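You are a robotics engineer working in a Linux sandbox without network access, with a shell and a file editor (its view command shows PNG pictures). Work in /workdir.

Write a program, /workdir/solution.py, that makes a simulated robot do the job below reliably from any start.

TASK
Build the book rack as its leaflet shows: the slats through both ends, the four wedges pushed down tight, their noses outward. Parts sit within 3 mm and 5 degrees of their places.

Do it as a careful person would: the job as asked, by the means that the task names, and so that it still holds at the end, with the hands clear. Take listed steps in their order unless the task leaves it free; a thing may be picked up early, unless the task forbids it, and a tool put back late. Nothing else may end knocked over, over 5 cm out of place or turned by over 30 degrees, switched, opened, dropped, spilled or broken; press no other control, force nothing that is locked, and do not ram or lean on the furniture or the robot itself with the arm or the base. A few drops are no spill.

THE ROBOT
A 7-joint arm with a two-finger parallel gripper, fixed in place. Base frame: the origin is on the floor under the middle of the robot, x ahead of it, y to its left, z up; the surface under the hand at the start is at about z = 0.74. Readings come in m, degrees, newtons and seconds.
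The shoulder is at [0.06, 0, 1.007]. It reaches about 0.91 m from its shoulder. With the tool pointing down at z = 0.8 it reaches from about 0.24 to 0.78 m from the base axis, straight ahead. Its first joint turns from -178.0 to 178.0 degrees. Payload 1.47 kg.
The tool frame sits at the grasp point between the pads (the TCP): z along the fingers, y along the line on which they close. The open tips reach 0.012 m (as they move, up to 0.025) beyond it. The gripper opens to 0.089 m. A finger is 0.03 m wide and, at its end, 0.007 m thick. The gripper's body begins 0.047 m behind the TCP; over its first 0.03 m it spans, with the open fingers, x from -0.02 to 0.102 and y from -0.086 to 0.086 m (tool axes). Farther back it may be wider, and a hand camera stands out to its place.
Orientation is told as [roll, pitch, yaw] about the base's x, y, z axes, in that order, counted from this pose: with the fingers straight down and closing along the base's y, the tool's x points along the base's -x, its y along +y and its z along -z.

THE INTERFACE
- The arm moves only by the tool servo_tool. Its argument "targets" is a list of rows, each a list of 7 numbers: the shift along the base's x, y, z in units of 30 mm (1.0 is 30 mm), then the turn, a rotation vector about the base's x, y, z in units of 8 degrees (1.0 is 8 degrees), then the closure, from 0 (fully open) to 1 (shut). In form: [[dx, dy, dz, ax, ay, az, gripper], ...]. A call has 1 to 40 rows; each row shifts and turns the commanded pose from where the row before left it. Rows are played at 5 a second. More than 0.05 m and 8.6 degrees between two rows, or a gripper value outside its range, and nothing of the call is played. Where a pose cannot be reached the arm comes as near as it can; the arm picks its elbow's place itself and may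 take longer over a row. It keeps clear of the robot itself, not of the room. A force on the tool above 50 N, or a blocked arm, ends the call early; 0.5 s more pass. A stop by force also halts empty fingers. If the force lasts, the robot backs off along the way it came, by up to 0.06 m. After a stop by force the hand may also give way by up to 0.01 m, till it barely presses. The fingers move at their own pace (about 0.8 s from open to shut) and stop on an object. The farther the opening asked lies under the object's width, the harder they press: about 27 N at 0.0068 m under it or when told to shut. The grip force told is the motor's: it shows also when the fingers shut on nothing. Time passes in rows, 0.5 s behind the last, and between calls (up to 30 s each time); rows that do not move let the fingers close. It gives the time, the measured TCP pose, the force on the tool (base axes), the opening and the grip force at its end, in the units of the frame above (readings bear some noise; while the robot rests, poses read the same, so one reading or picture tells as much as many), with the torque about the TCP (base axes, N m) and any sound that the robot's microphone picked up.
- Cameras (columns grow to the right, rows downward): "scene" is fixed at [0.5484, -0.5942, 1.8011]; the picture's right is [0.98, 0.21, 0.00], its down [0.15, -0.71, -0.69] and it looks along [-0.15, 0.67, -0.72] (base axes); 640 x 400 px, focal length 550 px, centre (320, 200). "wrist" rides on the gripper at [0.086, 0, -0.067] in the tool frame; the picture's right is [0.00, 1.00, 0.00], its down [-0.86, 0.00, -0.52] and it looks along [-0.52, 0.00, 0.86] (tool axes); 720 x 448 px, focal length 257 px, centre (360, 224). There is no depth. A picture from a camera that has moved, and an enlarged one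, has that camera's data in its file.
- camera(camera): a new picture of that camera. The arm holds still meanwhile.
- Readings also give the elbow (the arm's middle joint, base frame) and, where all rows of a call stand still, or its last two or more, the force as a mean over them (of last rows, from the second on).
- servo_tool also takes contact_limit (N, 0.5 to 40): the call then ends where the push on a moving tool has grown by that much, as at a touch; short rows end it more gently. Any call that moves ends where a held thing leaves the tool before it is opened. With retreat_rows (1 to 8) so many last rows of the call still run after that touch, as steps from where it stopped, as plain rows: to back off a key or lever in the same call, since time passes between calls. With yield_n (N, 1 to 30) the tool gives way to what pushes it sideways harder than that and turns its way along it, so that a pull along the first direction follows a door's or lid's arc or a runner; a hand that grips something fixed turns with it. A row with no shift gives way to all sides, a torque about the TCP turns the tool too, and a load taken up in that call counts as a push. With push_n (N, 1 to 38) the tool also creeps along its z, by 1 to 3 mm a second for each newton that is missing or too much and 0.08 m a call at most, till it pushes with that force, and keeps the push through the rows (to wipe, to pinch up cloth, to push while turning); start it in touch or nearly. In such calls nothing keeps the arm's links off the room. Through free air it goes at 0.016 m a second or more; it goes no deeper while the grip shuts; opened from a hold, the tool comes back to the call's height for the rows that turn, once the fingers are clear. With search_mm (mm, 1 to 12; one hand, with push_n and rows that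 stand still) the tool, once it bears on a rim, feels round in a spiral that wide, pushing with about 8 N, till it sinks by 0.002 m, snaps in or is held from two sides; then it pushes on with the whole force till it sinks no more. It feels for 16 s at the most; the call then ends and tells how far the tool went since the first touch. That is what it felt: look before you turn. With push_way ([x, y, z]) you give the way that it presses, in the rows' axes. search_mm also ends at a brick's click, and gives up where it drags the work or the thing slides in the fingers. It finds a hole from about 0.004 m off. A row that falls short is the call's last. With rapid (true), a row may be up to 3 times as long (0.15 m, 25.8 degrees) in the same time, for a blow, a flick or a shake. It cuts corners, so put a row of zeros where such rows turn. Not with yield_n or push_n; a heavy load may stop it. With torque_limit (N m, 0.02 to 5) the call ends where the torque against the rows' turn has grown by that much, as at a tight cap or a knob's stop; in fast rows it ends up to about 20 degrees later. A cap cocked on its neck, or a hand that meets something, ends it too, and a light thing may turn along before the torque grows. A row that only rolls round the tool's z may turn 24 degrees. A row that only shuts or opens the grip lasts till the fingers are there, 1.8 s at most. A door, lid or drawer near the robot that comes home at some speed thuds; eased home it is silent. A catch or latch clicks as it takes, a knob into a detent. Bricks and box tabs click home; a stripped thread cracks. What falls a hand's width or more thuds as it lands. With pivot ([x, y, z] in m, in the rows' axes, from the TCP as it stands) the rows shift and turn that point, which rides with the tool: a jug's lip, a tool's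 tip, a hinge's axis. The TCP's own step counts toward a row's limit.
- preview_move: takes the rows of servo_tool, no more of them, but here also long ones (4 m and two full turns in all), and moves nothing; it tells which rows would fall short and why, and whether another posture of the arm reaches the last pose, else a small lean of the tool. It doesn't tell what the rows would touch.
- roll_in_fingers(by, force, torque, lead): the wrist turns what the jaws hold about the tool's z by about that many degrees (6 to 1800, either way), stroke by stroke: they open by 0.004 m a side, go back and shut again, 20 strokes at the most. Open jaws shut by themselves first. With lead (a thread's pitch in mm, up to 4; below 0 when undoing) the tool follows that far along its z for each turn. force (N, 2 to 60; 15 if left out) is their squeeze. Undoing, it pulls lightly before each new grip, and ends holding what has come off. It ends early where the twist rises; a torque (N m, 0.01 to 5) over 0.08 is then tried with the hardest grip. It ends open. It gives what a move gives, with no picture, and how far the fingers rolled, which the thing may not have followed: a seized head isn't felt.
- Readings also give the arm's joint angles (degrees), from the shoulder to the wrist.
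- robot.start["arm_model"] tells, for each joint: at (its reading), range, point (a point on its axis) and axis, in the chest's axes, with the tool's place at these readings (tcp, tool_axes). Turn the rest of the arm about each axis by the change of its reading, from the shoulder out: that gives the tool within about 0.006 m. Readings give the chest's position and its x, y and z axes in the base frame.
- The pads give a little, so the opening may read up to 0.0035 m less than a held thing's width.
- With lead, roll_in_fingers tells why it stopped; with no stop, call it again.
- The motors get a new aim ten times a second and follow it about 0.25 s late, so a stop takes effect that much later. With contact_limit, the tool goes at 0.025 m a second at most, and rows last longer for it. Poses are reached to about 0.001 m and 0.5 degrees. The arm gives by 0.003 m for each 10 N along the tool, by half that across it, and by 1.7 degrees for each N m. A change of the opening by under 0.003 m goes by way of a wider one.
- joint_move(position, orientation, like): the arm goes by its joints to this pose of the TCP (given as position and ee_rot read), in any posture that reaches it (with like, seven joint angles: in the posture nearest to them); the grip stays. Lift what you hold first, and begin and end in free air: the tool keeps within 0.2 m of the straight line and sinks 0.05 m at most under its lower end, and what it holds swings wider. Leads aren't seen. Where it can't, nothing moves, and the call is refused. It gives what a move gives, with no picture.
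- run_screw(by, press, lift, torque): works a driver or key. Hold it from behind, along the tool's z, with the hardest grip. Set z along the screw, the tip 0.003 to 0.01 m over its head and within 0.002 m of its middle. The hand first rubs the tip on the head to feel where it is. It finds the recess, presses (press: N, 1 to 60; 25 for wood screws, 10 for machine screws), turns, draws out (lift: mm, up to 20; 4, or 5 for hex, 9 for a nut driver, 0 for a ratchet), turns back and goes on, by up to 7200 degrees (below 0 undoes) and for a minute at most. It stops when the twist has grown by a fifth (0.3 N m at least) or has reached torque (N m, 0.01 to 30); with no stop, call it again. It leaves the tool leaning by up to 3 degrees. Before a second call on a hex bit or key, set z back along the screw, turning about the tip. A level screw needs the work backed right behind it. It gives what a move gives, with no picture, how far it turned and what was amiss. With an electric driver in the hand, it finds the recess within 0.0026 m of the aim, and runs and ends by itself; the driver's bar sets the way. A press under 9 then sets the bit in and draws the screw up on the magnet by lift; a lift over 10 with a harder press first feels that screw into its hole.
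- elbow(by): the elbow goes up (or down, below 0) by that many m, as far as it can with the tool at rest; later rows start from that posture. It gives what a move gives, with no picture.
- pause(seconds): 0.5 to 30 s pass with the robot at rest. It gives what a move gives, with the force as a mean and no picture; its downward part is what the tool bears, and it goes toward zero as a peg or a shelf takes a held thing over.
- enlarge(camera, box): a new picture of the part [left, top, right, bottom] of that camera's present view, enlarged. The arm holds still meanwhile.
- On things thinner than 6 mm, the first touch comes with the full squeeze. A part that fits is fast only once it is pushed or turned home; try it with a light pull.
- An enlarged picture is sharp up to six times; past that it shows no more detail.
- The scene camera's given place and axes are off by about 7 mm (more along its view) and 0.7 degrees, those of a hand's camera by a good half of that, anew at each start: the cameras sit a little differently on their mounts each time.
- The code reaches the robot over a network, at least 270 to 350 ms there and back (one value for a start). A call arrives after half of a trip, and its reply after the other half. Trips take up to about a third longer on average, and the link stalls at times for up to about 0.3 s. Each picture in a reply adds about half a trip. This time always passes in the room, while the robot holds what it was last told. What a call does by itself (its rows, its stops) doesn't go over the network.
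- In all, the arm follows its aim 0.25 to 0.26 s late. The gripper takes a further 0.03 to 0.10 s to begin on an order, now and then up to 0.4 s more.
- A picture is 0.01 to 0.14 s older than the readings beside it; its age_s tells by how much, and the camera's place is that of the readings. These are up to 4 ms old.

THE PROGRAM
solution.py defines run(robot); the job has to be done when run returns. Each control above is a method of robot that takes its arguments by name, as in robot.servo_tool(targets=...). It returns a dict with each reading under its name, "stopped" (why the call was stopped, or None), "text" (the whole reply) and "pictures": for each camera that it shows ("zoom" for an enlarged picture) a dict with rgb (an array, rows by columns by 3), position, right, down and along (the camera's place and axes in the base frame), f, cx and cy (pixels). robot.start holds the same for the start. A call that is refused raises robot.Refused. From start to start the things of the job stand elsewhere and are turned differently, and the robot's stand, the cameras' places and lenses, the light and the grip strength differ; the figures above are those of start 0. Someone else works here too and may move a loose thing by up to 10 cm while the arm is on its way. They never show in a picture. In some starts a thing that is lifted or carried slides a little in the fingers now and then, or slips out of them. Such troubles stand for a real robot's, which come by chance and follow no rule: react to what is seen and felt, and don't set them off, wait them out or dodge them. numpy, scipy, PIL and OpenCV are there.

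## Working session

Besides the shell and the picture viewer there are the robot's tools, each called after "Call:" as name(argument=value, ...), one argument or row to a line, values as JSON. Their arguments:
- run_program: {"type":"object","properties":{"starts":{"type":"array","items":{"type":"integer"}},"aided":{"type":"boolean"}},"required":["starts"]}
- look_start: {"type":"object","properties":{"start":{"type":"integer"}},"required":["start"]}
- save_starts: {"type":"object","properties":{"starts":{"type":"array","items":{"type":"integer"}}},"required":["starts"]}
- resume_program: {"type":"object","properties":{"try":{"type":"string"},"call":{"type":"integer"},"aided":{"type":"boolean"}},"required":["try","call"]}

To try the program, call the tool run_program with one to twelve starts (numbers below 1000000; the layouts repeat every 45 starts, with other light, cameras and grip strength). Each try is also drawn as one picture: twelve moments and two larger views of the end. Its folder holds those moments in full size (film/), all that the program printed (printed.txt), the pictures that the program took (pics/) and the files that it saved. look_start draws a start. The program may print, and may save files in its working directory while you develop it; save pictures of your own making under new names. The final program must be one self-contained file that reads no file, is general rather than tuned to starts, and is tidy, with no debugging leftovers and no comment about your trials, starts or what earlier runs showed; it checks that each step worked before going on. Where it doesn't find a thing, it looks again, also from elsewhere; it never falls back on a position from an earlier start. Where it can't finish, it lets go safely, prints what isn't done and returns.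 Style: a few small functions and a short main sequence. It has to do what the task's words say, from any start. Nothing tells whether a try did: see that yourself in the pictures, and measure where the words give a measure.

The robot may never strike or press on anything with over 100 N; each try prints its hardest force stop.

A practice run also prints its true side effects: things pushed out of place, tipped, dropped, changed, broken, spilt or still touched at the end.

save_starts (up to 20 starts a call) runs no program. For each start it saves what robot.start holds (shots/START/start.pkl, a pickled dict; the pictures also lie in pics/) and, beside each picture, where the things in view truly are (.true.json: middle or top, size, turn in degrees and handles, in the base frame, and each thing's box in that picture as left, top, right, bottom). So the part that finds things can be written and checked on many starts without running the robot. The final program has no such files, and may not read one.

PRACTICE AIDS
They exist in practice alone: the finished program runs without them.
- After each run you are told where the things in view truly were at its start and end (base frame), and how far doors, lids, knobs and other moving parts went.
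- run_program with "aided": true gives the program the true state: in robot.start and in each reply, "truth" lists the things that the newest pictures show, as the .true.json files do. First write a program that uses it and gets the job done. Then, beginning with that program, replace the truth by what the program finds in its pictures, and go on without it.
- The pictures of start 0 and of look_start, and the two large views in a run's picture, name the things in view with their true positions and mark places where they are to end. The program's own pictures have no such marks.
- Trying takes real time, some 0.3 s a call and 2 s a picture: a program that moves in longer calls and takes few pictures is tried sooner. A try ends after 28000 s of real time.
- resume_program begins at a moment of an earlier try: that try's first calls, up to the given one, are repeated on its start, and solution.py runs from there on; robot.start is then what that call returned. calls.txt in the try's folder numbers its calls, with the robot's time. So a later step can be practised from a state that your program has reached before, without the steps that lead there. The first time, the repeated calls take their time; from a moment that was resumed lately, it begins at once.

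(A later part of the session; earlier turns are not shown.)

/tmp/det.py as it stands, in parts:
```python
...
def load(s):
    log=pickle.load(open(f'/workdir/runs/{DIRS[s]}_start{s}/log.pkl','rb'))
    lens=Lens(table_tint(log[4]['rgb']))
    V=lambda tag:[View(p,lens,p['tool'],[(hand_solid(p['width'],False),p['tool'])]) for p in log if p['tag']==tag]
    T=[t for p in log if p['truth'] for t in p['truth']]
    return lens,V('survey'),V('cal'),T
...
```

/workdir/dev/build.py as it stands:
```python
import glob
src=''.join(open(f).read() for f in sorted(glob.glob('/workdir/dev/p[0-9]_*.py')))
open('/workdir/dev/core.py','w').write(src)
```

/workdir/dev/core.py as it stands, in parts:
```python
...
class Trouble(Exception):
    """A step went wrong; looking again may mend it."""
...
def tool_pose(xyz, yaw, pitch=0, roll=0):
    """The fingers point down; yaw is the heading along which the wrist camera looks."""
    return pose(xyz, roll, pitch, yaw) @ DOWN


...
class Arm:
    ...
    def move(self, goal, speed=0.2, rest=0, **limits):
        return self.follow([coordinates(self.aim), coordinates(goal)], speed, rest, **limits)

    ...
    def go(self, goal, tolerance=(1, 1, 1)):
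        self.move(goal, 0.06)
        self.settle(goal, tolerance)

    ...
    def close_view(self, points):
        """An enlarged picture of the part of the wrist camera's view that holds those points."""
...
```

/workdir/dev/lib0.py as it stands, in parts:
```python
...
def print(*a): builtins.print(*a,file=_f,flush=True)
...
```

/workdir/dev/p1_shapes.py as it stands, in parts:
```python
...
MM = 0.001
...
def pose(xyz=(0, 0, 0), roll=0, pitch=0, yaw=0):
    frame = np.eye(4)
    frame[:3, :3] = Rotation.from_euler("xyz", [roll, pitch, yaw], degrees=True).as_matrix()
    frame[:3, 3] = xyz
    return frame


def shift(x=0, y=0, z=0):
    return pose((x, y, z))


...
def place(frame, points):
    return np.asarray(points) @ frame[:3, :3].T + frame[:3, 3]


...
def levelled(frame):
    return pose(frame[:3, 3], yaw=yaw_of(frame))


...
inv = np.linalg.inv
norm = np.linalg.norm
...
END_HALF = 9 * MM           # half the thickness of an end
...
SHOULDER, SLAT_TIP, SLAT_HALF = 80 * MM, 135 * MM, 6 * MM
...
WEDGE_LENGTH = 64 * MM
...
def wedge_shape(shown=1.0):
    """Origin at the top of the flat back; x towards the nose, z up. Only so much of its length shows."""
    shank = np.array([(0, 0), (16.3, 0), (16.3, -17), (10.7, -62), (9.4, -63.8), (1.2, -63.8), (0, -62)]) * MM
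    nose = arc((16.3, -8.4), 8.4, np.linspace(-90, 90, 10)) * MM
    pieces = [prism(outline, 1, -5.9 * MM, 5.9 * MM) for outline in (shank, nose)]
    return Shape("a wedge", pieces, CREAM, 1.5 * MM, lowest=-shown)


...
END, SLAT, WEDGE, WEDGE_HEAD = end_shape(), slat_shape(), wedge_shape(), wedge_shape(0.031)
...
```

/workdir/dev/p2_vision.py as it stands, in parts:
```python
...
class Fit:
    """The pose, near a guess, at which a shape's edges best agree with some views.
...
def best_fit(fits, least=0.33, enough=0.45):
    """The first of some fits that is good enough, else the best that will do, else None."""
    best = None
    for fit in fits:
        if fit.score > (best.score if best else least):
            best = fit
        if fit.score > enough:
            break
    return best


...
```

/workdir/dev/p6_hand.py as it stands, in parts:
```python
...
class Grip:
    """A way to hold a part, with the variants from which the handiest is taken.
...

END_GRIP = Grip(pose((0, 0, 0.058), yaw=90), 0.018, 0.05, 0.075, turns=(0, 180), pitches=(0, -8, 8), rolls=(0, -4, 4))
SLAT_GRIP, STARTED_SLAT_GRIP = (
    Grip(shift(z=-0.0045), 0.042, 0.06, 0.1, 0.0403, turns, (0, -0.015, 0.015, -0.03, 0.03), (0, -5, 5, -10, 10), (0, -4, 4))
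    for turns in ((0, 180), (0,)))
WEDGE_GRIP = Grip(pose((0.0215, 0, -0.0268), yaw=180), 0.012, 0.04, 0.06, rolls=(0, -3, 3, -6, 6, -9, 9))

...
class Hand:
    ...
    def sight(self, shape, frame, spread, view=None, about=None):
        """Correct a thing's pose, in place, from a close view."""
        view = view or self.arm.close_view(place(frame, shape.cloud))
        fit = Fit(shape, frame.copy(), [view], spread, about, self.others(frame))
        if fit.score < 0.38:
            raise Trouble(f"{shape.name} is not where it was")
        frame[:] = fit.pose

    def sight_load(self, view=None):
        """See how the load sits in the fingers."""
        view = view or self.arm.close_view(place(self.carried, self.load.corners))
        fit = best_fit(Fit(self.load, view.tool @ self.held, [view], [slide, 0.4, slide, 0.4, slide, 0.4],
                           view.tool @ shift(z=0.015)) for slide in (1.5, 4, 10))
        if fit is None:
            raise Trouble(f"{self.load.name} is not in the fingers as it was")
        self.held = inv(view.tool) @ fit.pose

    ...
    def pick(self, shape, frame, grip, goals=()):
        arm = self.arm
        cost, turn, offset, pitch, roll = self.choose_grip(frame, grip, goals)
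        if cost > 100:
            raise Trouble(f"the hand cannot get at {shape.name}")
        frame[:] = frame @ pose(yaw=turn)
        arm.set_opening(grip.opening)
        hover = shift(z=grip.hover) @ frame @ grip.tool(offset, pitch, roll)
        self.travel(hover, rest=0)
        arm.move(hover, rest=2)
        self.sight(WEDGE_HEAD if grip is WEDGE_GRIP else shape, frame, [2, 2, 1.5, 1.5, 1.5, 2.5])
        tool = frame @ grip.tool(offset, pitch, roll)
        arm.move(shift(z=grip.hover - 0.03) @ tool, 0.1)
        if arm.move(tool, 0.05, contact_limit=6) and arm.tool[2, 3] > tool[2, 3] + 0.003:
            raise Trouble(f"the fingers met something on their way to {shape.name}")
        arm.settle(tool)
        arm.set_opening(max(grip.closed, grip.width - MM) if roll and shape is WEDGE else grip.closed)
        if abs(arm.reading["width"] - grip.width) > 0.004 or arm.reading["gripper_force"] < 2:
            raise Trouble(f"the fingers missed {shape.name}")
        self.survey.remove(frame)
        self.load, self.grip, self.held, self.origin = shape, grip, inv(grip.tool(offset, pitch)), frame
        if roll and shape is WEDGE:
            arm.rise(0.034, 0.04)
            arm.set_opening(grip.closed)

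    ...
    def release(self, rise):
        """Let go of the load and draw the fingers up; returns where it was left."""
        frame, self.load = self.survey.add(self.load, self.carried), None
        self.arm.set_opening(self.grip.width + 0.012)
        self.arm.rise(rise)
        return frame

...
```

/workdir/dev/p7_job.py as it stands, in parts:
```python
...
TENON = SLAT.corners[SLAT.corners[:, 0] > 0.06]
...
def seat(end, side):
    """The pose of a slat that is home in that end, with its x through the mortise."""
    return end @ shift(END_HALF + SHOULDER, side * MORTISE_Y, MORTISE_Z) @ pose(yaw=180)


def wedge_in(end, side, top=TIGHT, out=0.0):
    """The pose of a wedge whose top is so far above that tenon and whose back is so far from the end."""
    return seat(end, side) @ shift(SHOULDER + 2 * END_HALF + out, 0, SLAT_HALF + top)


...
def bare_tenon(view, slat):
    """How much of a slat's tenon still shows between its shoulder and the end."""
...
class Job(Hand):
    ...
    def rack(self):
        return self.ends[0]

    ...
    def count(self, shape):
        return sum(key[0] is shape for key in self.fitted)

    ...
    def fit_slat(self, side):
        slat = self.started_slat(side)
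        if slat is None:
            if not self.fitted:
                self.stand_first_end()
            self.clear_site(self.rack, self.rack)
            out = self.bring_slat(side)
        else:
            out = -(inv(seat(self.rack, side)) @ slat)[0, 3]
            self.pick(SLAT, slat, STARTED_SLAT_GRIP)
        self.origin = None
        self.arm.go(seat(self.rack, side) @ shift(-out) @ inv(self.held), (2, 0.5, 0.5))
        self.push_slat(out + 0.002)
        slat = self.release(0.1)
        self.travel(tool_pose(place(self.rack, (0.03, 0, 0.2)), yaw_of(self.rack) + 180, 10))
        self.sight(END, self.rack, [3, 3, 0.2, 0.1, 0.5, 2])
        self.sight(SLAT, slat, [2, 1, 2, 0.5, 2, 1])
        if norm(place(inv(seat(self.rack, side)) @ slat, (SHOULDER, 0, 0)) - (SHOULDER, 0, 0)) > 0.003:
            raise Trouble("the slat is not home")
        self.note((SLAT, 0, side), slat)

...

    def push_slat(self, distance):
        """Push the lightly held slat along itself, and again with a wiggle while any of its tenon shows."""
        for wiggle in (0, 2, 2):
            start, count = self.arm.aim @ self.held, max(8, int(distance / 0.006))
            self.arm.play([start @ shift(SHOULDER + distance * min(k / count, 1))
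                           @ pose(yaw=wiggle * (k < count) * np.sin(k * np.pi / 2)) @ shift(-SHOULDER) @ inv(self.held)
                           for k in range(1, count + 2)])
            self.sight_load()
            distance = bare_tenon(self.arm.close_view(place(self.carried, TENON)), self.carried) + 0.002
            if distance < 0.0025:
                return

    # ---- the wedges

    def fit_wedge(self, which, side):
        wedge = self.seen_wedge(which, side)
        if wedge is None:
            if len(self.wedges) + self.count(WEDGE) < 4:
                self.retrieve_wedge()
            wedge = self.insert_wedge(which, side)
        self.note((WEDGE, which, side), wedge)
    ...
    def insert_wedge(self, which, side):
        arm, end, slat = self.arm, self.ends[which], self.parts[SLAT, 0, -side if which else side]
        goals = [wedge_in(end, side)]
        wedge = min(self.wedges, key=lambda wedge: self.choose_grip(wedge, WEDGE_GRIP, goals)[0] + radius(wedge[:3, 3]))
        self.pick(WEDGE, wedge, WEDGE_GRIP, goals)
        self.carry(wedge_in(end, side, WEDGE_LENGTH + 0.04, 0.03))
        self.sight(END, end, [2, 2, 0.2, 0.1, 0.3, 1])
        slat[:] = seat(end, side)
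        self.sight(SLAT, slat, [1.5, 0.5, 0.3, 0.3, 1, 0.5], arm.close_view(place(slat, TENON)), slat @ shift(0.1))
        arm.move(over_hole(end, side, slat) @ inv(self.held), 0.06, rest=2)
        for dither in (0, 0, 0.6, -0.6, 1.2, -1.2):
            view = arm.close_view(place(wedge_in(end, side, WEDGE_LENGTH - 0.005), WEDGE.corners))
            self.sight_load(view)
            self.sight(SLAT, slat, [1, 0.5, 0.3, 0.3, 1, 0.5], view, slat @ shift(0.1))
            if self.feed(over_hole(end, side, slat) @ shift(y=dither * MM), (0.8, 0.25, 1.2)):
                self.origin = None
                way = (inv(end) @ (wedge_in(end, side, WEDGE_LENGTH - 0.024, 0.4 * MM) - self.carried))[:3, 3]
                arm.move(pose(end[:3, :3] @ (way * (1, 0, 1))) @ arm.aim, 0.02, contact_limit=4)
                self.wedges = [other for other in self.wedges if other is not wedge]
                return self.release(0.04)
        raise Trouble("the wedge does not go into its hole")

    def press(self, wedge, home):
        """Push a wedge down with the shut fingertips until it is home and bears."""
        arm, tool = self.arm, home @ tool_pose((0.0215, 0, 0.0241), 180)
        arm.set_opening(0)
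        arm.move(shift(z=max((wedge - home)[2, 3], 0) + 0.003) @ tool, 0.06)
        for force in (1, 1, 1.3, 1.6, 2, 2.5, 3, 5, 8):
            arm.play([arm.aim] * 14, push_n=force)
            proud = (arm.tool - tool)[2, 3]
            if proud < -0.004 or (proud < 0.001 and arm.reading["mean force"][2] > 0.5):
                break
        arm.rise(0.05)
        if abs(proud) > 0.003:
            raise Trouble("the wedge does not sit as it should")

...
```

View /tmp/m.png

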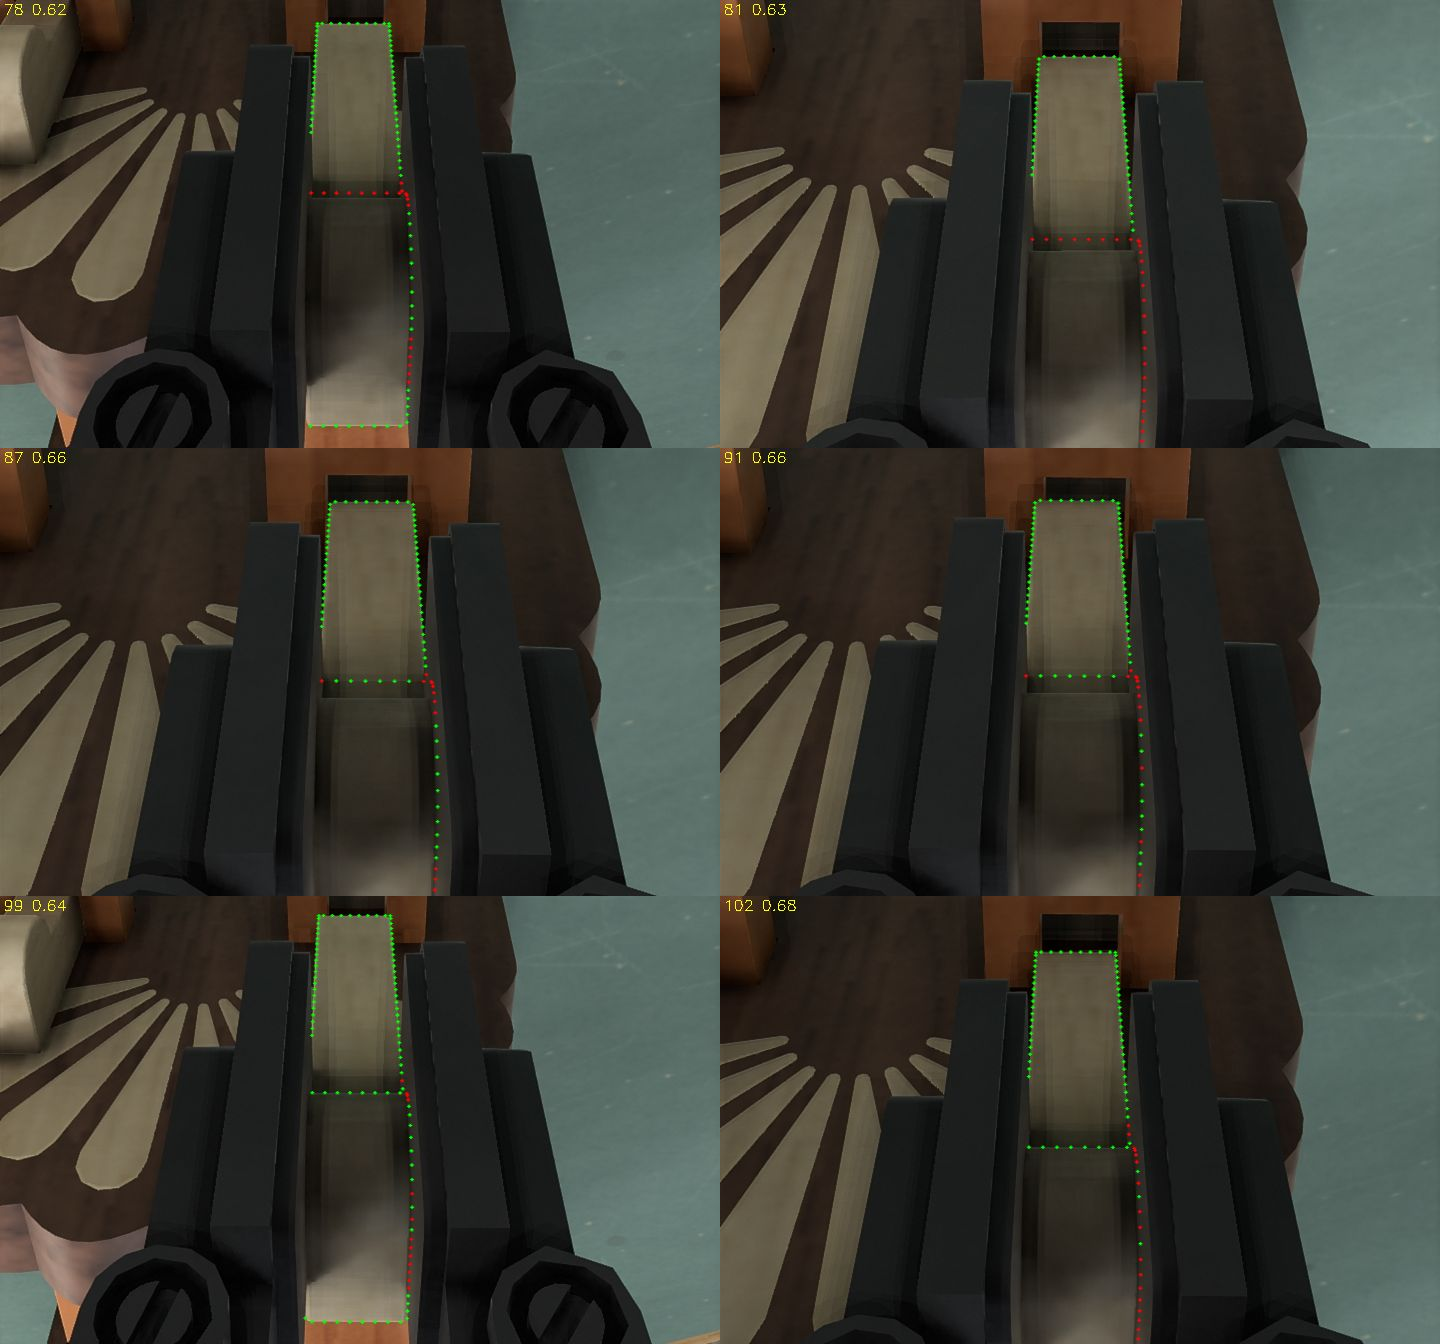

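```bash
cd /workdir/runs; for d in 031_start11 032_start*; do echo == $d; n=$(grep -n "> fit_second_end" $d/log.txt | head -1| cut -d: -f1); sed -n "$((n-1)),$((n+18))p" $d/log.txt | grep -E "fit |ends" | cut -c1-130; done; echo; grep -h -A2 "> carry" 032_start*/log.txt | grep "fit " | sed 's/pose.*//' | awk '{$1="";$2="";print}' | sort | tr '\n' '|'
```

```text
== 031_start11
   ends [461.2 377.2 740.6 -0.1 -0.3 138.4] [432.8 125.4 749.5 -0.1 0.1 23.3] slats wedges 2
   fit 48 an end 0.61 off [ 0.4 0.5 -0.4 0.3 -0.1 0.2] pose [433. 126.1 749.1 0.3 0. 23.5]
   fit 49 an end 0.56 off [ 0.1 0.1 0.5 -0.4 -0.1 0.1] pose [246.4 568.6 766.1 -0.6 0.5 -41.7]
   fit 50 a slat 0.66 off [ 0.9 0.7 1.3 -0. 1.3 -0.4] pose [417.2 460.8 785. 0.1 -0.1 -41.9]
   fit 51 a slat 0.73 off [ 2.6 -0.8 -0.8 0.1 -0.1 0.6] pose [373.6 410.6 783.1 0.1 -1.2 -41.6]
   ends [464. 374.2 740.7 -0.1 -0.3 138.4] [331.5 491.9 740.8 -0.2 -0.1 -41.8] slats wedges 2
== 032_start1
   ends [474.1 419.6 740.6 -0. -0.4 135.1] [177.4 428.4 741.2 0.2 0.1 -74.7] slats wedges 2
   fit 64 an end 0.62 off [ 0.5 -0.2 -1.3 0.1 -0. 0.2] pose [177.4 427.9 739.9 0.2 0.1 -74.4]
   fit 65 an end 0.54 off [ 0. 0.1 0.8 -0.3 -0. 0.2] pose [270.9 622.1 777.9 -0.3 0.5 -44.6]
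   fit 66 a slat 0.65 off [ 0.7 2.2 0.4 -0. -0.2 -0.9] pose [435.1 505.8 785.7 -0. -1.8 -44.9]
   fit 67 a slat 0.70 off [ 2.2 -0.5 -0.3 -0. 0.8 0.8] pose [389.5 457.7 784.3 0.2 -1.4 -44.4]
   fit 68 an end 0.52 off [-0.1 -0.7 0. -0. -0.3 -0.5] pose [305.8 586.7 741.2 0.1 0.3 -45.7]
   fit 69 an end 0.53 off [-4.8 0.4 -0. 0. -0.3 -0.5] pose [477.2 415.9 740.6 -0. -0.7 134.6]
   fit 70 an end 0.56 off [ 2.1 0.6 -0.1 -0.1 -0.3 -0.7] pose [352.9 541.3 741.7 -0.1 0. -45.6]
   ends [477.5 415.3 740.6 0. -0.3 134.9] [352.9 541.7 740.9 0. 0.1 -45.1] slats wedges 2
== 032_start10
   ends [266. 411.3 741.2 -0.1 -0. 10.8] [529.1 255.7 746.8 -4.6 0.1 110.8] slats wedges 2
   fit 59 an end 0.64 off [ 0.3 -0.1 -0.4 -0.2 -0.1 0.1] pose [529.2 256. 746.4 -4.8 0. 110.9]
   fit 60 an end 0.59 off [ 0.2 -0.7 -0.1 0.2 -0.1 0.1] pose [ 549.1 466.5 757.6 0.3 0.2 -169.1]
   fit 61 a slat 0.76 off [ 0.5 -0.5 0.1 0. 0.4 -0.7] pose [ 359.1 396.8 785.1 0.3 -1.3 -169.3]
   fit 62 a slat 0.75 off [ 1.6 -0.3 0.2 0. 0.6 -0.2] pose [ 345.9 460.8 784.4 0.2 -1.2 -169.2]
   fit 63 an end 0.60 off [ 0.4 -0.4 0. 0. -0.1 -0.2] pose [ 499.8 457.1 741.2 0.4 0. -169.2]
   fit 64 an end 0.65 off [-3.4 -0. -0. -0. -0.2 -0.1] pose [262.6 410.6 741.2 -0.1 -0.2 10.8]
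   fit 65 an end 0.64 off [ 0.2 0.7 -0. 0. -0.1 -0. ] pose [ 436.9 444. 741.2 0.1 -0.1 -169.2]
   ends [262.4 410. 741.4 -0.1 -0. 10.8] [ 436.6 444. 741.5 -0.1 -0.2 -169.1] slats wedges 2
== 032_start12
   ends [232.4 413.5 740.4 0.1 -0.1 -0.2] [455.6 218.9 750.7 0. 0.1 128.7] slats wedges 2
   fit 55 an end 0.71 off [ 0.9 0.7 -1. 0.1 -0. 0.1] pose [454.5 219.2 749.7 0.1 0.1 128.8]
   fit 56 an end 0.68 off [0.1 0.7 0.3 0.2 0.1 0.2] pose [520.5 411.4 765.1 0.3 -0.1 179.8]
   fit 57 a slat 0.81 off [ 1.5 1. -0.5 -0.1 0.3 -0. ] pose [ 320.1 379.6 783. -0.3 -0.8 -179.8]
   fit 58 a slat 0.82 off [ 2. 0.7 0.5 0. 0.5 -0.1] pose [319.7 446.1 783.6 -0. -0.7 180. ]
   fit 59 an end 0.69 off [ 0.1 -0.2 -0. 0.1 0.1 -0. ] pose [470.2 413.2 740.9 0.2 0. 179.4]
   fit 60 an end 0.72 off [-3.9 0.9 -0. -0.1 -0.2 -0.2] pose [228.5 414.4 740.3 0. -0.2 -0.4]
   fit 61 an end 0.72 off [-0.2 -0.4 -0. 0.1 -0. -0.2] pose [406.2 413.4 740.6 0. 0.1 179.5]
   ends [228.5 414. 740.6 0.2 -0.2 -0.7] [406.1 412.7 741.7 0.3 -0.1 179.4] slats wedges 2
== 032_start13
   ends [328.8 324. 741. -0.4 0.3 19.9] [ 552.6 193.6 745.4 4.1 -0.2 -146.5] slats wedges 2
   fit 56 an end 0.66 off [-0.8 0.1 0.7 0.7 0.3 -0.2] pose [ 553.3 194. 746.2 4.7 0.1 -146.7]
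   fit 57 an end 0.64 off [ 0.1 0.4 -0.1 0.3 -0. -0.1] pose [ 601.2 421.9 755.8 0.3 -0. -160.2]
   fit 58 a slat 0.76 off [ 1.3 0.8 -0.5 -0.2 1.5 -0.9] pose [ 423. 323.1 784.3 0.1 -0.7 -160.6]
   fit 59 a slat 0.78 off [ 0.8 0.4 1.3 0. 1.6 -0.5] pose [ 400.8 385.5 784.6 0.4 -0.5 -160.4]
   fit 60 an end 0.65 off [-0.8 -0.9 0. -0. 0.1 -0.2] pose [ 554.3 404.9 741.1 0.4 0. -160.4]
   fit 61 an end 0.68 off [-4.6 -0.4 -0. 0.2 -0.4 -0.2] pose [324.7 322. 741. -0.2 -0.1 19.7]
   fit 62 an end 0.66 off [ 1. 0.6 -0. -0.1 0.1 -0.3] pose [ 492.1 381.7 740.1 0.3 -0.2 -160.4]
   ends [324.6 322.3 740.9 -0.4 0.1 20.2] [ 491.7 382.5 740.5 -0.4 -0.1 -160.1] slats wedges 2

  a slat 0.64 off [-0.1 -0.1 -0.8 -0.1 -0.5 0.2]|  a slat 0.68 off [-0.2 -0.2 -0.7 0.1 -0.2 -0. ]|  a slat 0.71 off [ 0.5 -0.2 0. -0.1 -0.5 0. ]|  a slat 0.72 off [ 0.2 -0.1 -0.7 0. -0.2 -0.1]|  a slat 0.72 off [ 0.6 -0.2 -0.6 0.1 -0.5 -0.2]|  a slat 0.74 off [ 0.2 -0.2 -0.7 0. -0.5 -0.2]|  a slat 0.75 off [-0.2 -0.1 -0.1 -0. 0.1 0. ]|  a slat 0.76 off [-0.5 -0.1 0.5 0. -0.5 0.1]|  a wedge 0.50 off [ 2.1 0.1 -0.8 0.3 -1.7 -0. ]|  a wedge 0.51 off [ 1.8 -0.2 -1.5 0.2 -0.8 -0.1]|  a wedge 0.52 off [-1.2 0.1 0. -0.1 -1.2 -0. ]|  a wedge 0.56 off [-1.3 0.4 -1.1 -0.3 -0.4 -0. ]|  a wedge 0.57 off [-0.2 -0. -0.3 0.2 -0. -0.1]|  a wedge 0.57 off [-0.9 -0. -0.4 0.2 0.4 -0.2]|  a wedge 0.58 off [ 1.1 -0.2 -0.1 0.4 1.3 0.2]|  a wedge 0.58 off [ 1.8 -0.2 -0.5 0.7 0.9 0.1]|  a wedge 0.58 off [-0. 0.4 -1.4 -0. 0.3 -0. ]|  a wedge 0.58 off [-0.7 -0.2 -0.4 0.4 0.1 0.1]|  a wedge 0.58 off [-1.2 0. -0.4 0.4 -0.5 -0.2]|  a wedge 0.62 off [ 1. 0.4 0.3 0.1 1.2 -0.1]|  a wedge 0.63 off [ 0.6 -0.1 -0.3 0.3 0.8 0. ]|  a wedge 0.63 off [-1.2 0.3 0. -0.2 -0.3 0. ]|  a wedge 0.64 off [ 0.9 -0.2 0.1 0.4 1.4 0.2]|  a wedge 0.64 off [-0.2 0.3 -0.5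 -0. -0.3 -0. ]|  a wedge 0.65 off [-0.7 -0.2 -1.6 0. -2.3 0. ]|  a wedge 0.71 off [-1.4 -0.1 -1. 0.1 -0.2 -0. ]|  an end 0.52 off [-0.1 -0.6 0.1 0.3 0.1 0.1]|  an end 0.54 off [ 0. 0.1 0.8 -0.3 -0. 0.2]|  an end 0.59 off [ 0.2 -0.7 -0.1 0.2 -0.1 0.1]|  an end 0.61 off [-0.3 1. -0.3 0.1 0.1 0. ]|  an end 0.63 off [-0.4 0.2 -0.4 -0.2 0.2 -0.2]|  an end 0.64 off [ 0.1 0.4 -0.1 0.3 -0. -0.1]|  an end 0.66 off [-0. -0.2 -0.8 -0.5 -0.1 0.2]|  an end 0.68 off [0.1 0.7 0.3 0.2 0.1 0.2]|
```

```bash
cd /workdir/dev; df -h /workdir | tail -1; python3 - <<'E'
import re
def sub(fn,a,b,n=1):
    s=open(fn).read(); assert s.count(a)>=1,(fn,a); assert n is None or s.count(a)==n,(fn,a,s.count(a)); open(fn,'w').write(s.replace(a,b))
sub('p1_shapes.py',"-5.9 * MM, 5.9 * MM","-6 * MM, 6 * MM")
sub('p2_vision.py','''    """The first of some fits that is good enough, else the best that will do, else None."""
    best = None
    for fit in fits:
        if fit.score > (best.score if best else least):''','''    """The first of some fits that is good enough, else the one that is clearly best and will do, else None."""
    best = None
    for fit in fits:
        if fit.score > (best.score + 0.02 if best else least):''')
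sub('p6_hand.py',"pose((0.0215, 0, -0.0268), yaw=180)","pose((NOSE_GRIP, 0, -0.0268), yaw=180)")
sub('p6_hand.py',"END_GRIP = Grip(","NOSE_GRIP = 0.023       # from a wedge's back to the middle of the fingers, whose knuckles have to pass the end\nEND_GRIP = Grip(")
sub('p7_job.py',"tool_pose((0.0215, 0, 0.0241), 180)","tool_pose((NOSE_GRIP, 0, 0.0241), 180)")
sub('p6_hand.py','''[slide, 0.4, slide, 0.4, slide, 0.4],
                           view.tool @ shift(z=0.015)) for slide in (1.5, 4, 10))''','''[slide, 0.4, sag, 0.4, slide, 0.4],
                            view.tool @ shift(z=0.015)) for slide, sag in ((0.4, 1.5), (2, 3), (8, 8))), enough=0.6)''')
sub('p6_hand.py',"fit = best_fit(Fit(self.load,","fit = best_fit((Fit(self.load,")
sub('p6_hand.py',"self.sight(WEDGE_HEAD if grip is WEDGE_GRIP else shape, frame, [2, 2, 1.5, 1.5, 1.5, 2.5])",
"""if grip is WEDGE_GRIP:
            self.sight(WEDGE_HEAD, frame, [2, 2, 0.5, 0.5, 0.3, 2.5])
        else:
            self.sight(shape, frame, [2, 2, 1.5, 1.5, 1.5, 2.5])""")
s=open('p7_job.py').read()
a=s.index("    def push_slat"); b=s.index("    # ---- the wedges")
s=s[:a]+'''    def push_slat(self, side, out):
        """Push the lightly held slat home by stages. A slat that jams turns the end, and comes free by turning along."""
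        arm, turn = self.arm, 1
        for _ in range(8):
            step = out + 0.002 if out < 0.022 else max(out - 0.032, 0.014)
            pivot = shift(SHOULDER + END_HALF + out)
            start = arm.aim @ self.held @ pivot @ pose(yaw=side * turn) @ inv(pivot)
            arm.move(start @ inv(self.held), 0.03)
            arm.move(start @ shift(step) @ inv(self.held), 0.03, rest=1)
            self.sight_load()
            bare = bare_tenon(arm.close_view(place(self.carried, TENON)), self.carried)
            if bare < out - step - 0.008:
                arm.move(start @ inv(self.held), 0.03)
                raise Trouble("the slat does not go into the mortise")
            self.origin, turn, out = None, 2 * (bare > out - step + 0.004), bare
            if out < MM:
                return

'''+s[b:]
open('p7_job.py','w').write(s)
sub('p7_job.py','''            self.pick(SLAT, slat, STARTED_SLAT_GRIP)
        self.origin = None
        self.arm.go(seat(self.rack, side) @ shift(-out) @ inv(self.held), (2, 0.5, 0.5))
        self.push_slat(out + 0.002)
        slat = self.release(0.1)
''','''            self.pick(SLAT, slat, STARTED_SLAT_GRIP)
            self.origin = None
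        self.arm.go(seat(self.rack, side) @ shift(-out) @ inv(self.held), (2, 0.5, 0.5))
        self.push_slat(side, out)
        slat = self.release(0.1)
        self.rack[:2] = levelled(slat @ inv(seat(np.eye(4), side)))[:2]
''')
sub('p7_job.py','''        if norm(place(inv(seat(self.rack, side)) @ slat, (SHOULDER, 0, 0)) - (SHOULDER, 0, 0)) > 0.003:''',
'''        miss = place(inv(seat(self.rack, side)) @ slat, (SHOULDER, 0, 0)) - (SHOULDER, 0, 0)
        if (np.abs(miss) > (0.0025, 0.005, 0.005)).any():''')
sub('p7_job.py','''        for dither in (0, 0, 0.6, -0.6, 1.2, -1.2):
            view = arm.close_view(place(wedge_in(end, side, WEDGE_LENGTH - 0.005), WEDGE.corners))
''','''        gripped = self.held
        for dither in (0, 0, 0.6, -0.6, 1.2, -1.2):
            self.held = gripped
            view = arm.close_view(place(self.carried, np.r_[WEDGE.corners, WEDGE.corners - (0, 0, 0.012)]))
''')
E
python3 build.py; python3 -c "
import json;d=json.load(open('/workdir/shots/1/pics/'+sorted(__import__('os').listdir('/workdir/shots/1/pics'))[2])) if 0 else None
import glob;print(open(glob.glob('/workdir/shots/1/pics/*scene.true.json')[0]).read()[:1500])"
```

```text
/dev/vda        252G  2.4G   79G   3% /
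{"time_s": 0.0, "things": [{"name": "rack end", "centre": [0.177, 0.428, 0.802], "size": [0.09, 0.135, 0.124], "yaw": -74.0, "tilt": 0, "foot_top_z": [0.74, 0.864], "box": [256, 163, 312, 218]}, {"name": "rack end", "centre": [0.4, 0.445, 0.802], "size": [0.09, 0.135, 0.124], "yaw": -39.0, "tilt": 0, "foot_top_z": [0.74, 0.864], "box": [332, 184, 393, 244]}, {"name": "slat", "centre": [0.064, 0.661, 0.767], "size": [0.27, 0.042, 0.012], "yaw": 48.0, "tilt": 0, "foot_top_z": [0.761, 0.773], "box": [249, 136, 337, 157]}, {"name": "slat", "centre": [0.127, 0.604, 0.767], "size": [0.27, 0.042, 0.012], "yaw": 48.0, "tilt": 0, "foot_top_z": [0.761, 0.773], "box": [256, 149, 347, 172]}, {"name": "wedge", "centre": [0.508, 0.146, 0.782], "size": [0.025, 0.012, 0.064], "yaw": -56.0, "tilt": 1, "foot_top_z": [0.75, 0.814], "box": [343, 293, 350, 310]}, {"name": "wedge", "centre": [0.553, 0.177, 0.782], "size": [0.025, 0.012, 0.064], "yaw": -56.0, "tilt": 1, "foot_top_z": [0.75, 0.814], "box": [369, 291, 378, 309]}, {"name": "wedge", "centre": [0.599, 0.207, 0.782], "size": [0.025, 0.012, 0.064], "yaw": -56.0, "tilt": 1, "foot_top_z": [0.75, 0.814], "box": [396, 290, 405, 307]}, {"name": "wedge", "centre": [0.645, 0.238, 0.782], "size": [0.025, 0.012, 0.064], "yaw": -56.0, "tilt": 1, "foot_top_z": [0.75, 0.814], "box": [422, 288, 432, 306]}, {"name": "slat board", "centre": [0.096, 0.633, 0.75], "size": [0.18, 0.3, 0.021], "yaw": -42.0, "tilt": 0, "foot_top_z": [0.74, 0.761], "box": [24
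```

Call:
run_program(
  starts=[0,2,3,4,5,6,7,8],
)

```text
start 0: the program ran to its end; ended at 601 s after 337 calls; force stops 0; side effects: none; picture: runs/033_start0/film.png
truly, at the start (base frame, m): rack end middle [0.343, 0.425, 0.802], turned 143.0 degrees; rack end middle [0.633, 0.235, 0.807], turned 41.0 degrees; slat middle [0.137, 0.558, 0.767], turned 55.0 degrees; slat middle [0.205, 0.51, 0.767], turned 55.0 degrees; wedge middle [0.565, 0.005, 0.782], turned -51.0 degrees; wedge middle [0.608, 0.04, 0.782], turned -51.0 degrees; wedge middle [0.651, 0.075, 0.782], turned -51.0 degrees; wedge middle [0.694, 0.109, 0.782], turned -51.0 degrees; slat board middle [0.171, 0.534, 0.75], turned -35.0 degrees
truly, at the end (base frame, m): rack end middle [0.405, 0.198, 0.802], turned 102.0 degrees; rack end middle [0.633, 0.235, 0.807], turned 41.0 degrees; slat middle [0.136, 0.557, 0.767], turned 55.0 degrees; slat middle [0.417, 0.292, 0.783], turned 103.0 degrees; wedge middle [0.565, 0.005, 0.782], turned -51.0 degrees; wedge middle [0.608, 0.04, 0.782], turned -51.0 degrees; wedge middle [0.651, 0.075, 0.782], turned -51.0 degrees; wedge middle [0.694, 0.109, 0.782], turned -51.0 degrees; slat board middle [0.171, 0.534, 0.75], turned -35.0 degrees; duster middle [-0.045, 0.661, 0.758], its own corners [[-0.045, 0.749, 0.741], [0.067, 0.693, 0.753], [-0.091, 0.529, 0.741], [-0.149, 0.707, 0.741]], 34% lying open; orange t-shirt middle [0.116, 0.79, 0.783], its own corners (two of the hem, then the upper outer ends) [[0.189, 0.731, 0.744], [0.097, 0.786, 0.742], [0.263, 0.825, 0.752], [0.115, 0.698, 0.741]], the middle of its top edge [0.062, 0.892, 0.744], 12% lying open; book rack leaflet middle [0.53, 0.646, 0.873],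 turned -50.0 degrees
the second slat: the slat does not go into the mortise
the second slat: the slat does not go into the mortise
the second slat: the slat does not go into the mortise
the second slat: the slat does not go into the mortise
the second slat: the slat does not go into the mortise
Not done: the second slat, the first wedge, the second wedge, the second end, the third wedge, the fourth wedge, tightening the wedges

start 2: the program ran to its end; ended at 676 s after 353 calls; force stops 0; side effects: none; picture: runs/033_start2/film.png
truly, at the start (base frame, m): rack end middle [0.329, 0.512, 0.802], turned -45.0 degrees; rack end middle [0.434, 0.382, 0.802], turned 39.0 degrees; slat middle [0.055, 0.638, 0.767], turned 45.0 degrees; slat middle [0.15, 0.487, 0.746], turned 49.0 degrees; wedge middle [0.521, 0.027, 0.782], turned -40.0 degrees; wedge middle [0.557, 0.069, 0.782], turned -40.0 degrees; wedge middle [0.592, 0.111, 0.782], turned -40.0 degrees; wedge middle [0.628, 0.153, 0.782], turned -40.0 degrees; wedge board middle [0.535, 0.147, 0.759], turned -40.0 degrees
truly, at the end (base frame, m): rack end middle [0.332, 0.552, 0.802], turned -54.0 degrees; rack end middle [0.247, 0.254, 0.802], turned 42.0 degrees; slat middle [0.336, 0.289, 0.783], turned 42.0 degrees; slat middle [0.15, 0.488, 0.746], turned 50.0 degrees; wedge middle [0.521, 0.027, 0.782], turned -40.0 degrees; wedge middle [0.557, 0.069, 0.782], turned -40.0 degrees; wedge middle [0.592, 0.111, 0.782], turned -40.0 degrees; wedge middle [0.628, 0.153, 0.782], turned -40.0 degrees; slat board middle [0.085, 0.608, 0.75], turned -45.0 degrees; duster middle [-0.115, 0.732, 0.758], its own corners [[-0.116, 0.819, 0.741], [-0.004, 0.764, 0.753], [-0.161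, 0.6, 0.741], [-0.22, 0.778, 0.741]], 34% lying open; orange t-shirt middle [0.046, 0.861, 0.783], its own corners (two of the hem, then the upper outer ends) [[0.118, 0.801, 0.744], [0.027, 0.856, 0.742], [0.193, 0.895, 0.752], [0.044, 0.769, 0.741]], the middle of its top edge [-0.009, 0.962, 0.744], 12% lying open; book rack leaflet middle [0.483, 0.751, 0.873], turned -38.0 degrees
the second slat: the slat does not go into the mortise
the second slat: the slat does not go into the mortise
the second slat: the slat does not go into the mortise
the second slat: the slat does not go into the mortise
the second slat: the slat does not go into the mortise
Not done: the second slat, the first wedge, the second wedge, the second end, the third wedge, the fourth wedge, tightening the wedges

start 3: the program ran to its end; ended at 1010 s after 531 calls; force stops 0; side effects: none; picture: runs/033_start3/film.png
truly, at the start (base frame, m): rack end middle [0.384, 0.406, 0.802], turned -109.0 degrees; rack end middle [0.647, 0.273, 0.807], turned 176.0 degrees; slat middle [0.237, 0.629, 0.767], turned 47.0 degrees; slat middle [0.299, 0.572, 0.767], turned 47.0 degrees; wedge middle [0.643, 0.042, 0.782], turned -49.0 degrees; wedge middle [0.684, 0.078, 0.782], turned -49.0 degrees; wedge middle [0.726, 0.114, 0.782], turned -49.0 degrees; wedge middle [0.767, 0.15, 0.782], turned -49.0 degrees; slat board middle [0.268, 0.601, 0.75], turned -43.0 degrees
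truly, at the end (base frame, m): rack end middle [0.466, 0.244, 0.802], turned -87.0 degrees; rack end middle [0.455, 0.422, 0.802], turned -87.0 degrees; slat middle [0.428, 0.331, 0.785], turned 93.0 degrees; slat middle [0.493, 0.335, 0.785], turned 93.0 degrees; wedge middle [0.5, 0.225, 0.793], turned -87.0 degrees; wedge middle [0.434, 0.221, 0.793], turned -87.0 degrees; wedge middle [0.421, 0.441, 0.793], turned 93.0 degrees; wedge middle [0.487, 0.445, 0.793], turned 93.0 degrees; book rack leaflet middle [0.64, 0.713, 0.873], turned -54.0 degrees; slat board middle [0.268, 0.601, 0.75], turned -43.0 degrees; wedge board middle [0.679, 0.159, 0.759], turned -50.0 degrees
finding the parts: a slat is not to be seen
finding the parts: an end is not where it was
finding the parts: an end is not where it was
the fourth wedge: it slipped out of the fingers
The rack is built.

start 4: the program ran to its end; ended at 844 s after 447 calls; force stops 0; side effects: none; picture: runs/033_start4/film.png
truly, at the start (base frame, m): rack end middle [0.33, 0.548, 0.802], turned -175.0 degrees; rack end middle [0.334, 0.311, 0.802], turned -130.0 degrees; slat middle [0.078, 0.66, 0.767], turned 51.0 degrees; slat middle [0.144, 0.607, 0.767], turned 51.0 degrees; wedge middle [0.516, 0.028, 0.782], turned -29.0 degrees; wedge middle [0.542, 0.076, 0.782], turned -29.0 degrees; wedge middle [0.569, 0.124, 0.782], turned -29.0 degrees; wedge middle [0.596, 0.172, 0.782], turned -29.0 degrees; wedge board middle [0.505, 0.148, 0.759], turned -29.0 degrees; book rack leaflet middle [0.514, 0.662, 0.873], turned -41.0 degrees
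truly, at the end (base frame, m): rack end middle [0.496, 0.414, 0.802], turned 139.0 degrees; rack end middle [0.362, 0.531, 0.802], turned 139.0 degrees; slat middle [0.451, 0.498, 0.785], turned -41.0 degrees; slat middle [0.408, 0.448, 0.785], turned 139.0 degrees; wedge middle [0.324, 0.521, 0.793], turned 139.0 degrees; wedge middle [0.368, 0.57, 0.793], turned 139.0 degrees; book rack leaflet middle [0.514, 0.662, 0.873], turned -41.0 degrees; slat board middle [0.111, 0.633, 0.75], turned -39.0 degrees
The rack is built.

start 5: the program ran to its end; ended at 155 s after 75 calls; force stops 0; side effects: none; picture: runs/033_start5/film.png
truly, at the start (base frame, m): rack end middle [0.332, 0.45, 0.802], turned -64.0 degrees; rack end middle [0.426, 0.254, 0.802], turned -95.0 degrees; slat middle [0.179, 0.6, 0.767], turned 45.0 degrees; slat middle [0.239, 0.541, 0.767], turned 45.0 degrees; wedge middle [0.64, 0.057, 0.782], turned -50.0 degrees; wedge middle [0.682, 0.092, 0.782], turned -50.0 degrees; wedge middle [0.724, 0.127, 0.782], turned -50.0 degrees; wedge middle [0.766, 0.163, 0.782], turned -50.0 degrees; wedge board middle [0.673, 0.173, 0.759], turned -50.0 degrees
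truly, at the end (base frame, m): rack end middle [0.332, 0.45, 0.802], turned -64.0 degrees; rack end middle [0.426, 0.254, 0.802], turned -95.0 degrees; slat middle [0.179, 0.6, 0.767], turned 45.0 degrees; slat middle [0.239, 0.541, 0.767], turned 45.0 degrees; wedge middle [0.64, 0.057, 0.782], turned -50.0 degrees; wedge middle [0.682, 0.092, 0.782], turned -50.0 degrees; wedge middle [0.724, 0.127, 0.782], turned -50.0 degrees; wedge middle [0.766, 0.163, 0.782], turned -50.0 degrees
finding the parts: the wedges' holder is not to be seen
finding the parts: the wedges' holder is not to be seen
finding the parts: the wedges' holder is not to be seen
finding the parts: the wedges' holder is not to be seen
finding the parts: the wedges' holder is not to be seen
Not done: finding the parts, the first end, the first slat, the second slat, the first wedge, the second wedge, the second end, the third wedge, the fourth wedge, tightening the wedges

start 6: the program ran to its end; ended at 1268 s after 662 calls; force stops 0; side effects: none; picture: runs/033_start6/film.png
truly, at the start (base frame, m): rack end middle [0.188, 0.514, 0.802], turned 100.0 degrees; rack end middle [0.34, 0.422, 0.802], turned 123.0 degrees; slat middle [0.077, 0.749, 0.767], turned 46.0 degrees; slat middle [0.286, 0.688, 0.752], turned 127.0 degrees; wedge middle [0.523, 0.2, 0.782], turned -57.0 degrees; wedge middle [0.569, 0.23, 0.782], turned -57.0 degrees; wedge middle [0.615, 0.26, 0.782], turned -57.0 degrees; wedge middle [0.661, 0.29, 0.782], turned -57.0 degrees; wedge board middle [0.57, 0.311, 0.759], turned -57.0 degrees
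truly, at the end (base frame, m): rack end middle [0.448, 0.453, 0.802], turned 32.0 degrees; rack end middle [0.298, 0.358, 0.802], turned -148.0 degrees; slat middle [0.356, 0.434, 0.785], turned 32.0 degrees; slat middle [0.391, 0.378, 0.785], turned -148.0 degrees; wedge middle [0.298, 0.319, 0.793], turned -148.0 degrees; wedge middle [0.263, 0.375, 0.793], turned -148.0 degrees; wedge middle [0.449, 0.492, 0.793], turned 32.0 degrees; wedge middle [0.484, 0.437, 0.793], turned 32.0 degrees; wedge board middle [0.57, 0.312, 0.759], turned -57.0 degrees; book rack leaflet middle [0.497, 0.841, 0.873], turned -58.0 degrees
finding the parts: the wedges' holder is not to be seen
finding the parts: the wedges' holder is not to be seen
finding the parts: the wedges' holder is not to be seen
finding the parts: the wedges' holder is not to be seen
the second slat: the slat does not go into the mortise
the second slat: the slat does not go into the mortise
the second wedge: the wedge does not go into its hole
The rack is built.

start 7: the program ran to its end; ended at 372 s after 204 calls; force stops 0; side effects: none; picture: runs/033_start7/film.png
truly, at the start (base frame, m): rack end middle [0.511, 0.421, 0.802], turned 62.0 degrees; rack end middle [0.502, 0.133, 0.807], turned -114.0 degrees; slat middle [0.205, 0.593, 0.767], turned 44.0 degrees; slat middle [0.283, 0.449, 0.746], turned -136.0 degrees; wedge middle [0.638, -0.028, 0.782], turned -43.0 degrees; wedge middle [0.676, 0.012, 0.782], turned -43.0 degrees; wedge middle [0.713, 0.053, 0.782], turned -43.0 degrees; wedge middle [0.751, 0.093, 0.782], turned -43.0 degrees
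truly, at the end (base frame, m): rack end middle [0.453, 0.511, 0.802], turned -17.0 degrees; rack end middle [0.502, 0.133, 0.807], turned -114.0 degrees; slat middle [0.53, 0.456, 0.783], turned -15.0 degrees; slat middle [0.334, 0.32, 0.746], turned -179.0 degrees; wedge middle [0.638, -0.028, 0.782], turned -43.0 degrees; wedge middle [0.676, 0.012, 0.782], turned -43.0 degrees; wedge middle [0.713, 0.053, 0.782], turned -43.0 degrees; wedge middle [0.751, 0.093, 0.782], turned -43.0 degrees; slat board middle [0.234, 0.563, 0.75], turned -46.0 degrees; book rack leaflet middle [0.685, 0.588, 0.873], turned -52.0 degrees; wedge board middle [0.657, 0.091, 0.759], turned -43.0 degrees
the second slat: the hand cannot get at a slat
the second slat: the hand cannot get at a slat
the second slat: the hand cannot get at a slat
the second slat: the hand cannot get at a slat
the second slat: a slat is not in the fingers as it was
Not done: the second slat, the first wedge, the second wedge, the second end, the third wedge, the fourth wedge, tightening the wedges

start 8: the program ran to its end; ended at 1237 s after 712 calls; force stops 0; side effects: none; picture: runs/033_start8/film.png
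truly, at the start (base frame, m): rack end middle [0.386, 0.427, 0.802], turned -52.0 degrees; rack end middle [0.518, 0.191, 0.811], turned 119.0 degrees; slat middle [0.228, 0.619, 0.767], turned 41.0 degrees; slat middle [0.283, 0.556, 0.767], turned 41.0 degrees; wedge middle [0.602, 0.111, 0.782], turned -44.0 degrees; wedge middle [0.64, 0.15, 0.782], turned -44.0 degrees; wedge middle [0.679, 0.189, 0.782], turned -44.0 degrees; wedge middle [0.717, 0.229, 0.782], turned -44.0 degrees; slat board middle [0.256, 0.588, 0.75], turned -49.0 degrees
truly, at the end (base frame, m): rack end middle [0.294, 0.368, 0.802], turned 18.0 degrees; rack end middle [0.463, 0.422, 0.802], turned -162.0 degrees; slat middle [0.368, 0.426, 0.785], turned 18.0 degrees; slat middle [0.388, 0.363, 0.785], turned 18.0 degrees; wedge middle [0.283, 0.33, 0.793], turned -162.0 degrees; wedge middle [0.263, 0.393, 0.793], turned -162.0 degrees; wedge middle [0.474, 0.459, 0.793], turned 18.0 degrees; wedge middle [0.493, 0.397, 0.793], turned 18.0 degrees; wedge board middle [0.616, 0.234, 0.759], turned -43.0 degrees; book rack leaflet middle [0.614, 0.708, 0.873], turned -49.0 degrees; slat board middle [0.256, 0.588, 0.75], turned -49.0 degrees
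the third wedge: the wedge does not go into its hole
the fourth wedge: a slat is not where it was
The rack is built.
```

```bash
cd /workdir/runs; grep -A3 -m3 ":3[0-9]:" /tmp/mon.txt | head -0; awk 'NR%50<5' /tmp/mon.txt | cut -c1-110 | head -30; for s in 0 2 6; do echo == $s; grep -B4 -A1 -m2 "PRINT the second slat" 033_start$s/log.txt | cut -c1-150; done; for d in 033_*; do echo $d $(grep -E "bare|> push" $d/log.txt | awk '{print ($1==">")?"|":$2}' | tr '\n' ' '); done
```

```text
12:27:53
Mem:            3984         390        3478          13         336        3594
0.01 0.02 0.00 2/126 1518
12:32:53
Mem:            3984        1560        1959          13         693        2424
1.02 0.97 0.44 2/164 1686
12:37:53
Mem:            3984        1092        2486          13         636        2892
0.25 0.57 0.42 2/150 1796
12:42:54
Mem:            3984         753        2997          13         463        3230
0.08 0.32 0.36 2/139 1898
root         1  0.6  0.3  65508 13096 ?        S<Ll 12:19   0:11 /process_api --firecracker-init --addr 0.0.0.
12:47:54
Mem:            3984         282        3759          13         135        3702
0.00 0.13 0.26 2/127 1998
== 0
   fit 34 a slat 0.78 off [ 0. 0. -0. -0.1 0. -0. ] pose [356.7 369.7 786.2 -0.3 -0.3 -84.6]
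 > push_slat 1 0.06 c145
   fit 35 a slat 0.78 off [-0. -0. -0. -0. 0.2 0. ] pose [358.7 326.5 785.9 -0.3 -0. -83.5]
   bare 0.0
PRINT the second slat: the slat does not go into the mortise
> let_go the slat does not go into the mortise c150
--
   fit 40 a slat 0.76 off [ 0.3 0. 0. -0.1 0.1 0. ] pose [352.8 365.5 785.1 -0.1 -0.2 -83.3]
 > push_slat 1 0.06 c191
   fit 41 a slat 0.79 off [ 0. -0. -0.1 -0. -0.1 0.1] pose [355.1 323.4 785. -0.1 -0.4 -82.1]
   bare 0.0
PRINT the second slat: the slat does not go into the mortise
> let_go the slat does not go into the mortise c196
== 2
   fit 36 a slat 0.77 off [ 0.1 -0. 0.2 0.1 -0. -0. ] pose [ 436.4 365.5 786.7 -0.3 -0.1 -162.1]
 > push_slat 1 0.06 c148
   fit 37 a slat 0.81 off [-0.1 0.1 -0.1 0.1 0.5 0. ] pose [ 394. 354.1 786.3 -0.3 0.4 -161.1]
   bare 0.0
PRINT the second slat: the slat does not go into the mortise
> let_go the slat does not go into the mortise c153
--
   fit 42 a slat 0.78 off [-0. -0.1 0.2 0.1 0. -0. ] pose [ 419. 374.2 787. -0.5 -0.2 -157. ]
 > push_slat 1 0.06 c191
   fit 43 a slat 0.77 off [-0.2 -0. 0.2 0. 0.7 0.2] pose [ 378.9 359.4 787. -0.5 0.6 -155.9]
   bare 0.0
PRINT the second slat: the slat does not go into the mortise
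> let_go the slat does not go into the mortise c196
== 6
   fit 35 a slat 0.75 off [ 0.2 -0. 0.2 -0. -0.1 -0. ] pose [ 428.7 473.2 786.6 -0.2 0.4 -148.9]
 > push_slat 1 0.06 c190
   fit 36 a slat 0.79 off [ 0.1 -0. -0. -0. -0.3 0. ] pose [ 389.4 452.6 786.5 -0.2 0.1 -147.9]
   bare 0.0
PRINT the second slat: the slat does not go into the mortise
> let_go the slat does not go into the mortise c195
--
   fit 41 a slat 0.73 off [ 0.2 -0. 0.3 -0. -0.1 -0. ] pose [ 427. 473.7 786.2 -0.  0.1 -148.6]
 > push_slat 1 0.06 c235
   fit 42 a slat 0.75 off [ 0.4 -0. -0.1 -0. -1.1 0.1] pose [ 388.8 453.3 784.7 -0. -1. -147.6]
   bare 0.0
PRINT the second slat: the slat does not go into the mortise
> let_go the slat does not go into the mortise c240
033_start0 | 33.5 19.8 2.3 1.3 1.0 1.0 | 0.0 | 0.0 | 0.0 | 0.0 | 0.0
033_start2 | 40.3 25.0 14.5 2.8 2.5 2.0 | 0.0 | 0.0 | 0.0 | 0.0 | 0.0
033_start3 | 35.0 20.5 1.3 1.5 2.3 1.5 | 36.3 22.5 9.0 2.3 0.3
033_start4 | 32.5 30.5 17.3 0.5 | 33.0 18.5 -0.2
033_start5
033_start6 | 31.5 16.5 -2.0 | 0.0 | 0.0 | 31.5 16.8 -0.7
033_start7 | 33.3 19.3 1.3 1.8 1.3 2.3
033_start8 | 31.0 18.0 -0.2 | 36.8 21.8 -2.7
```

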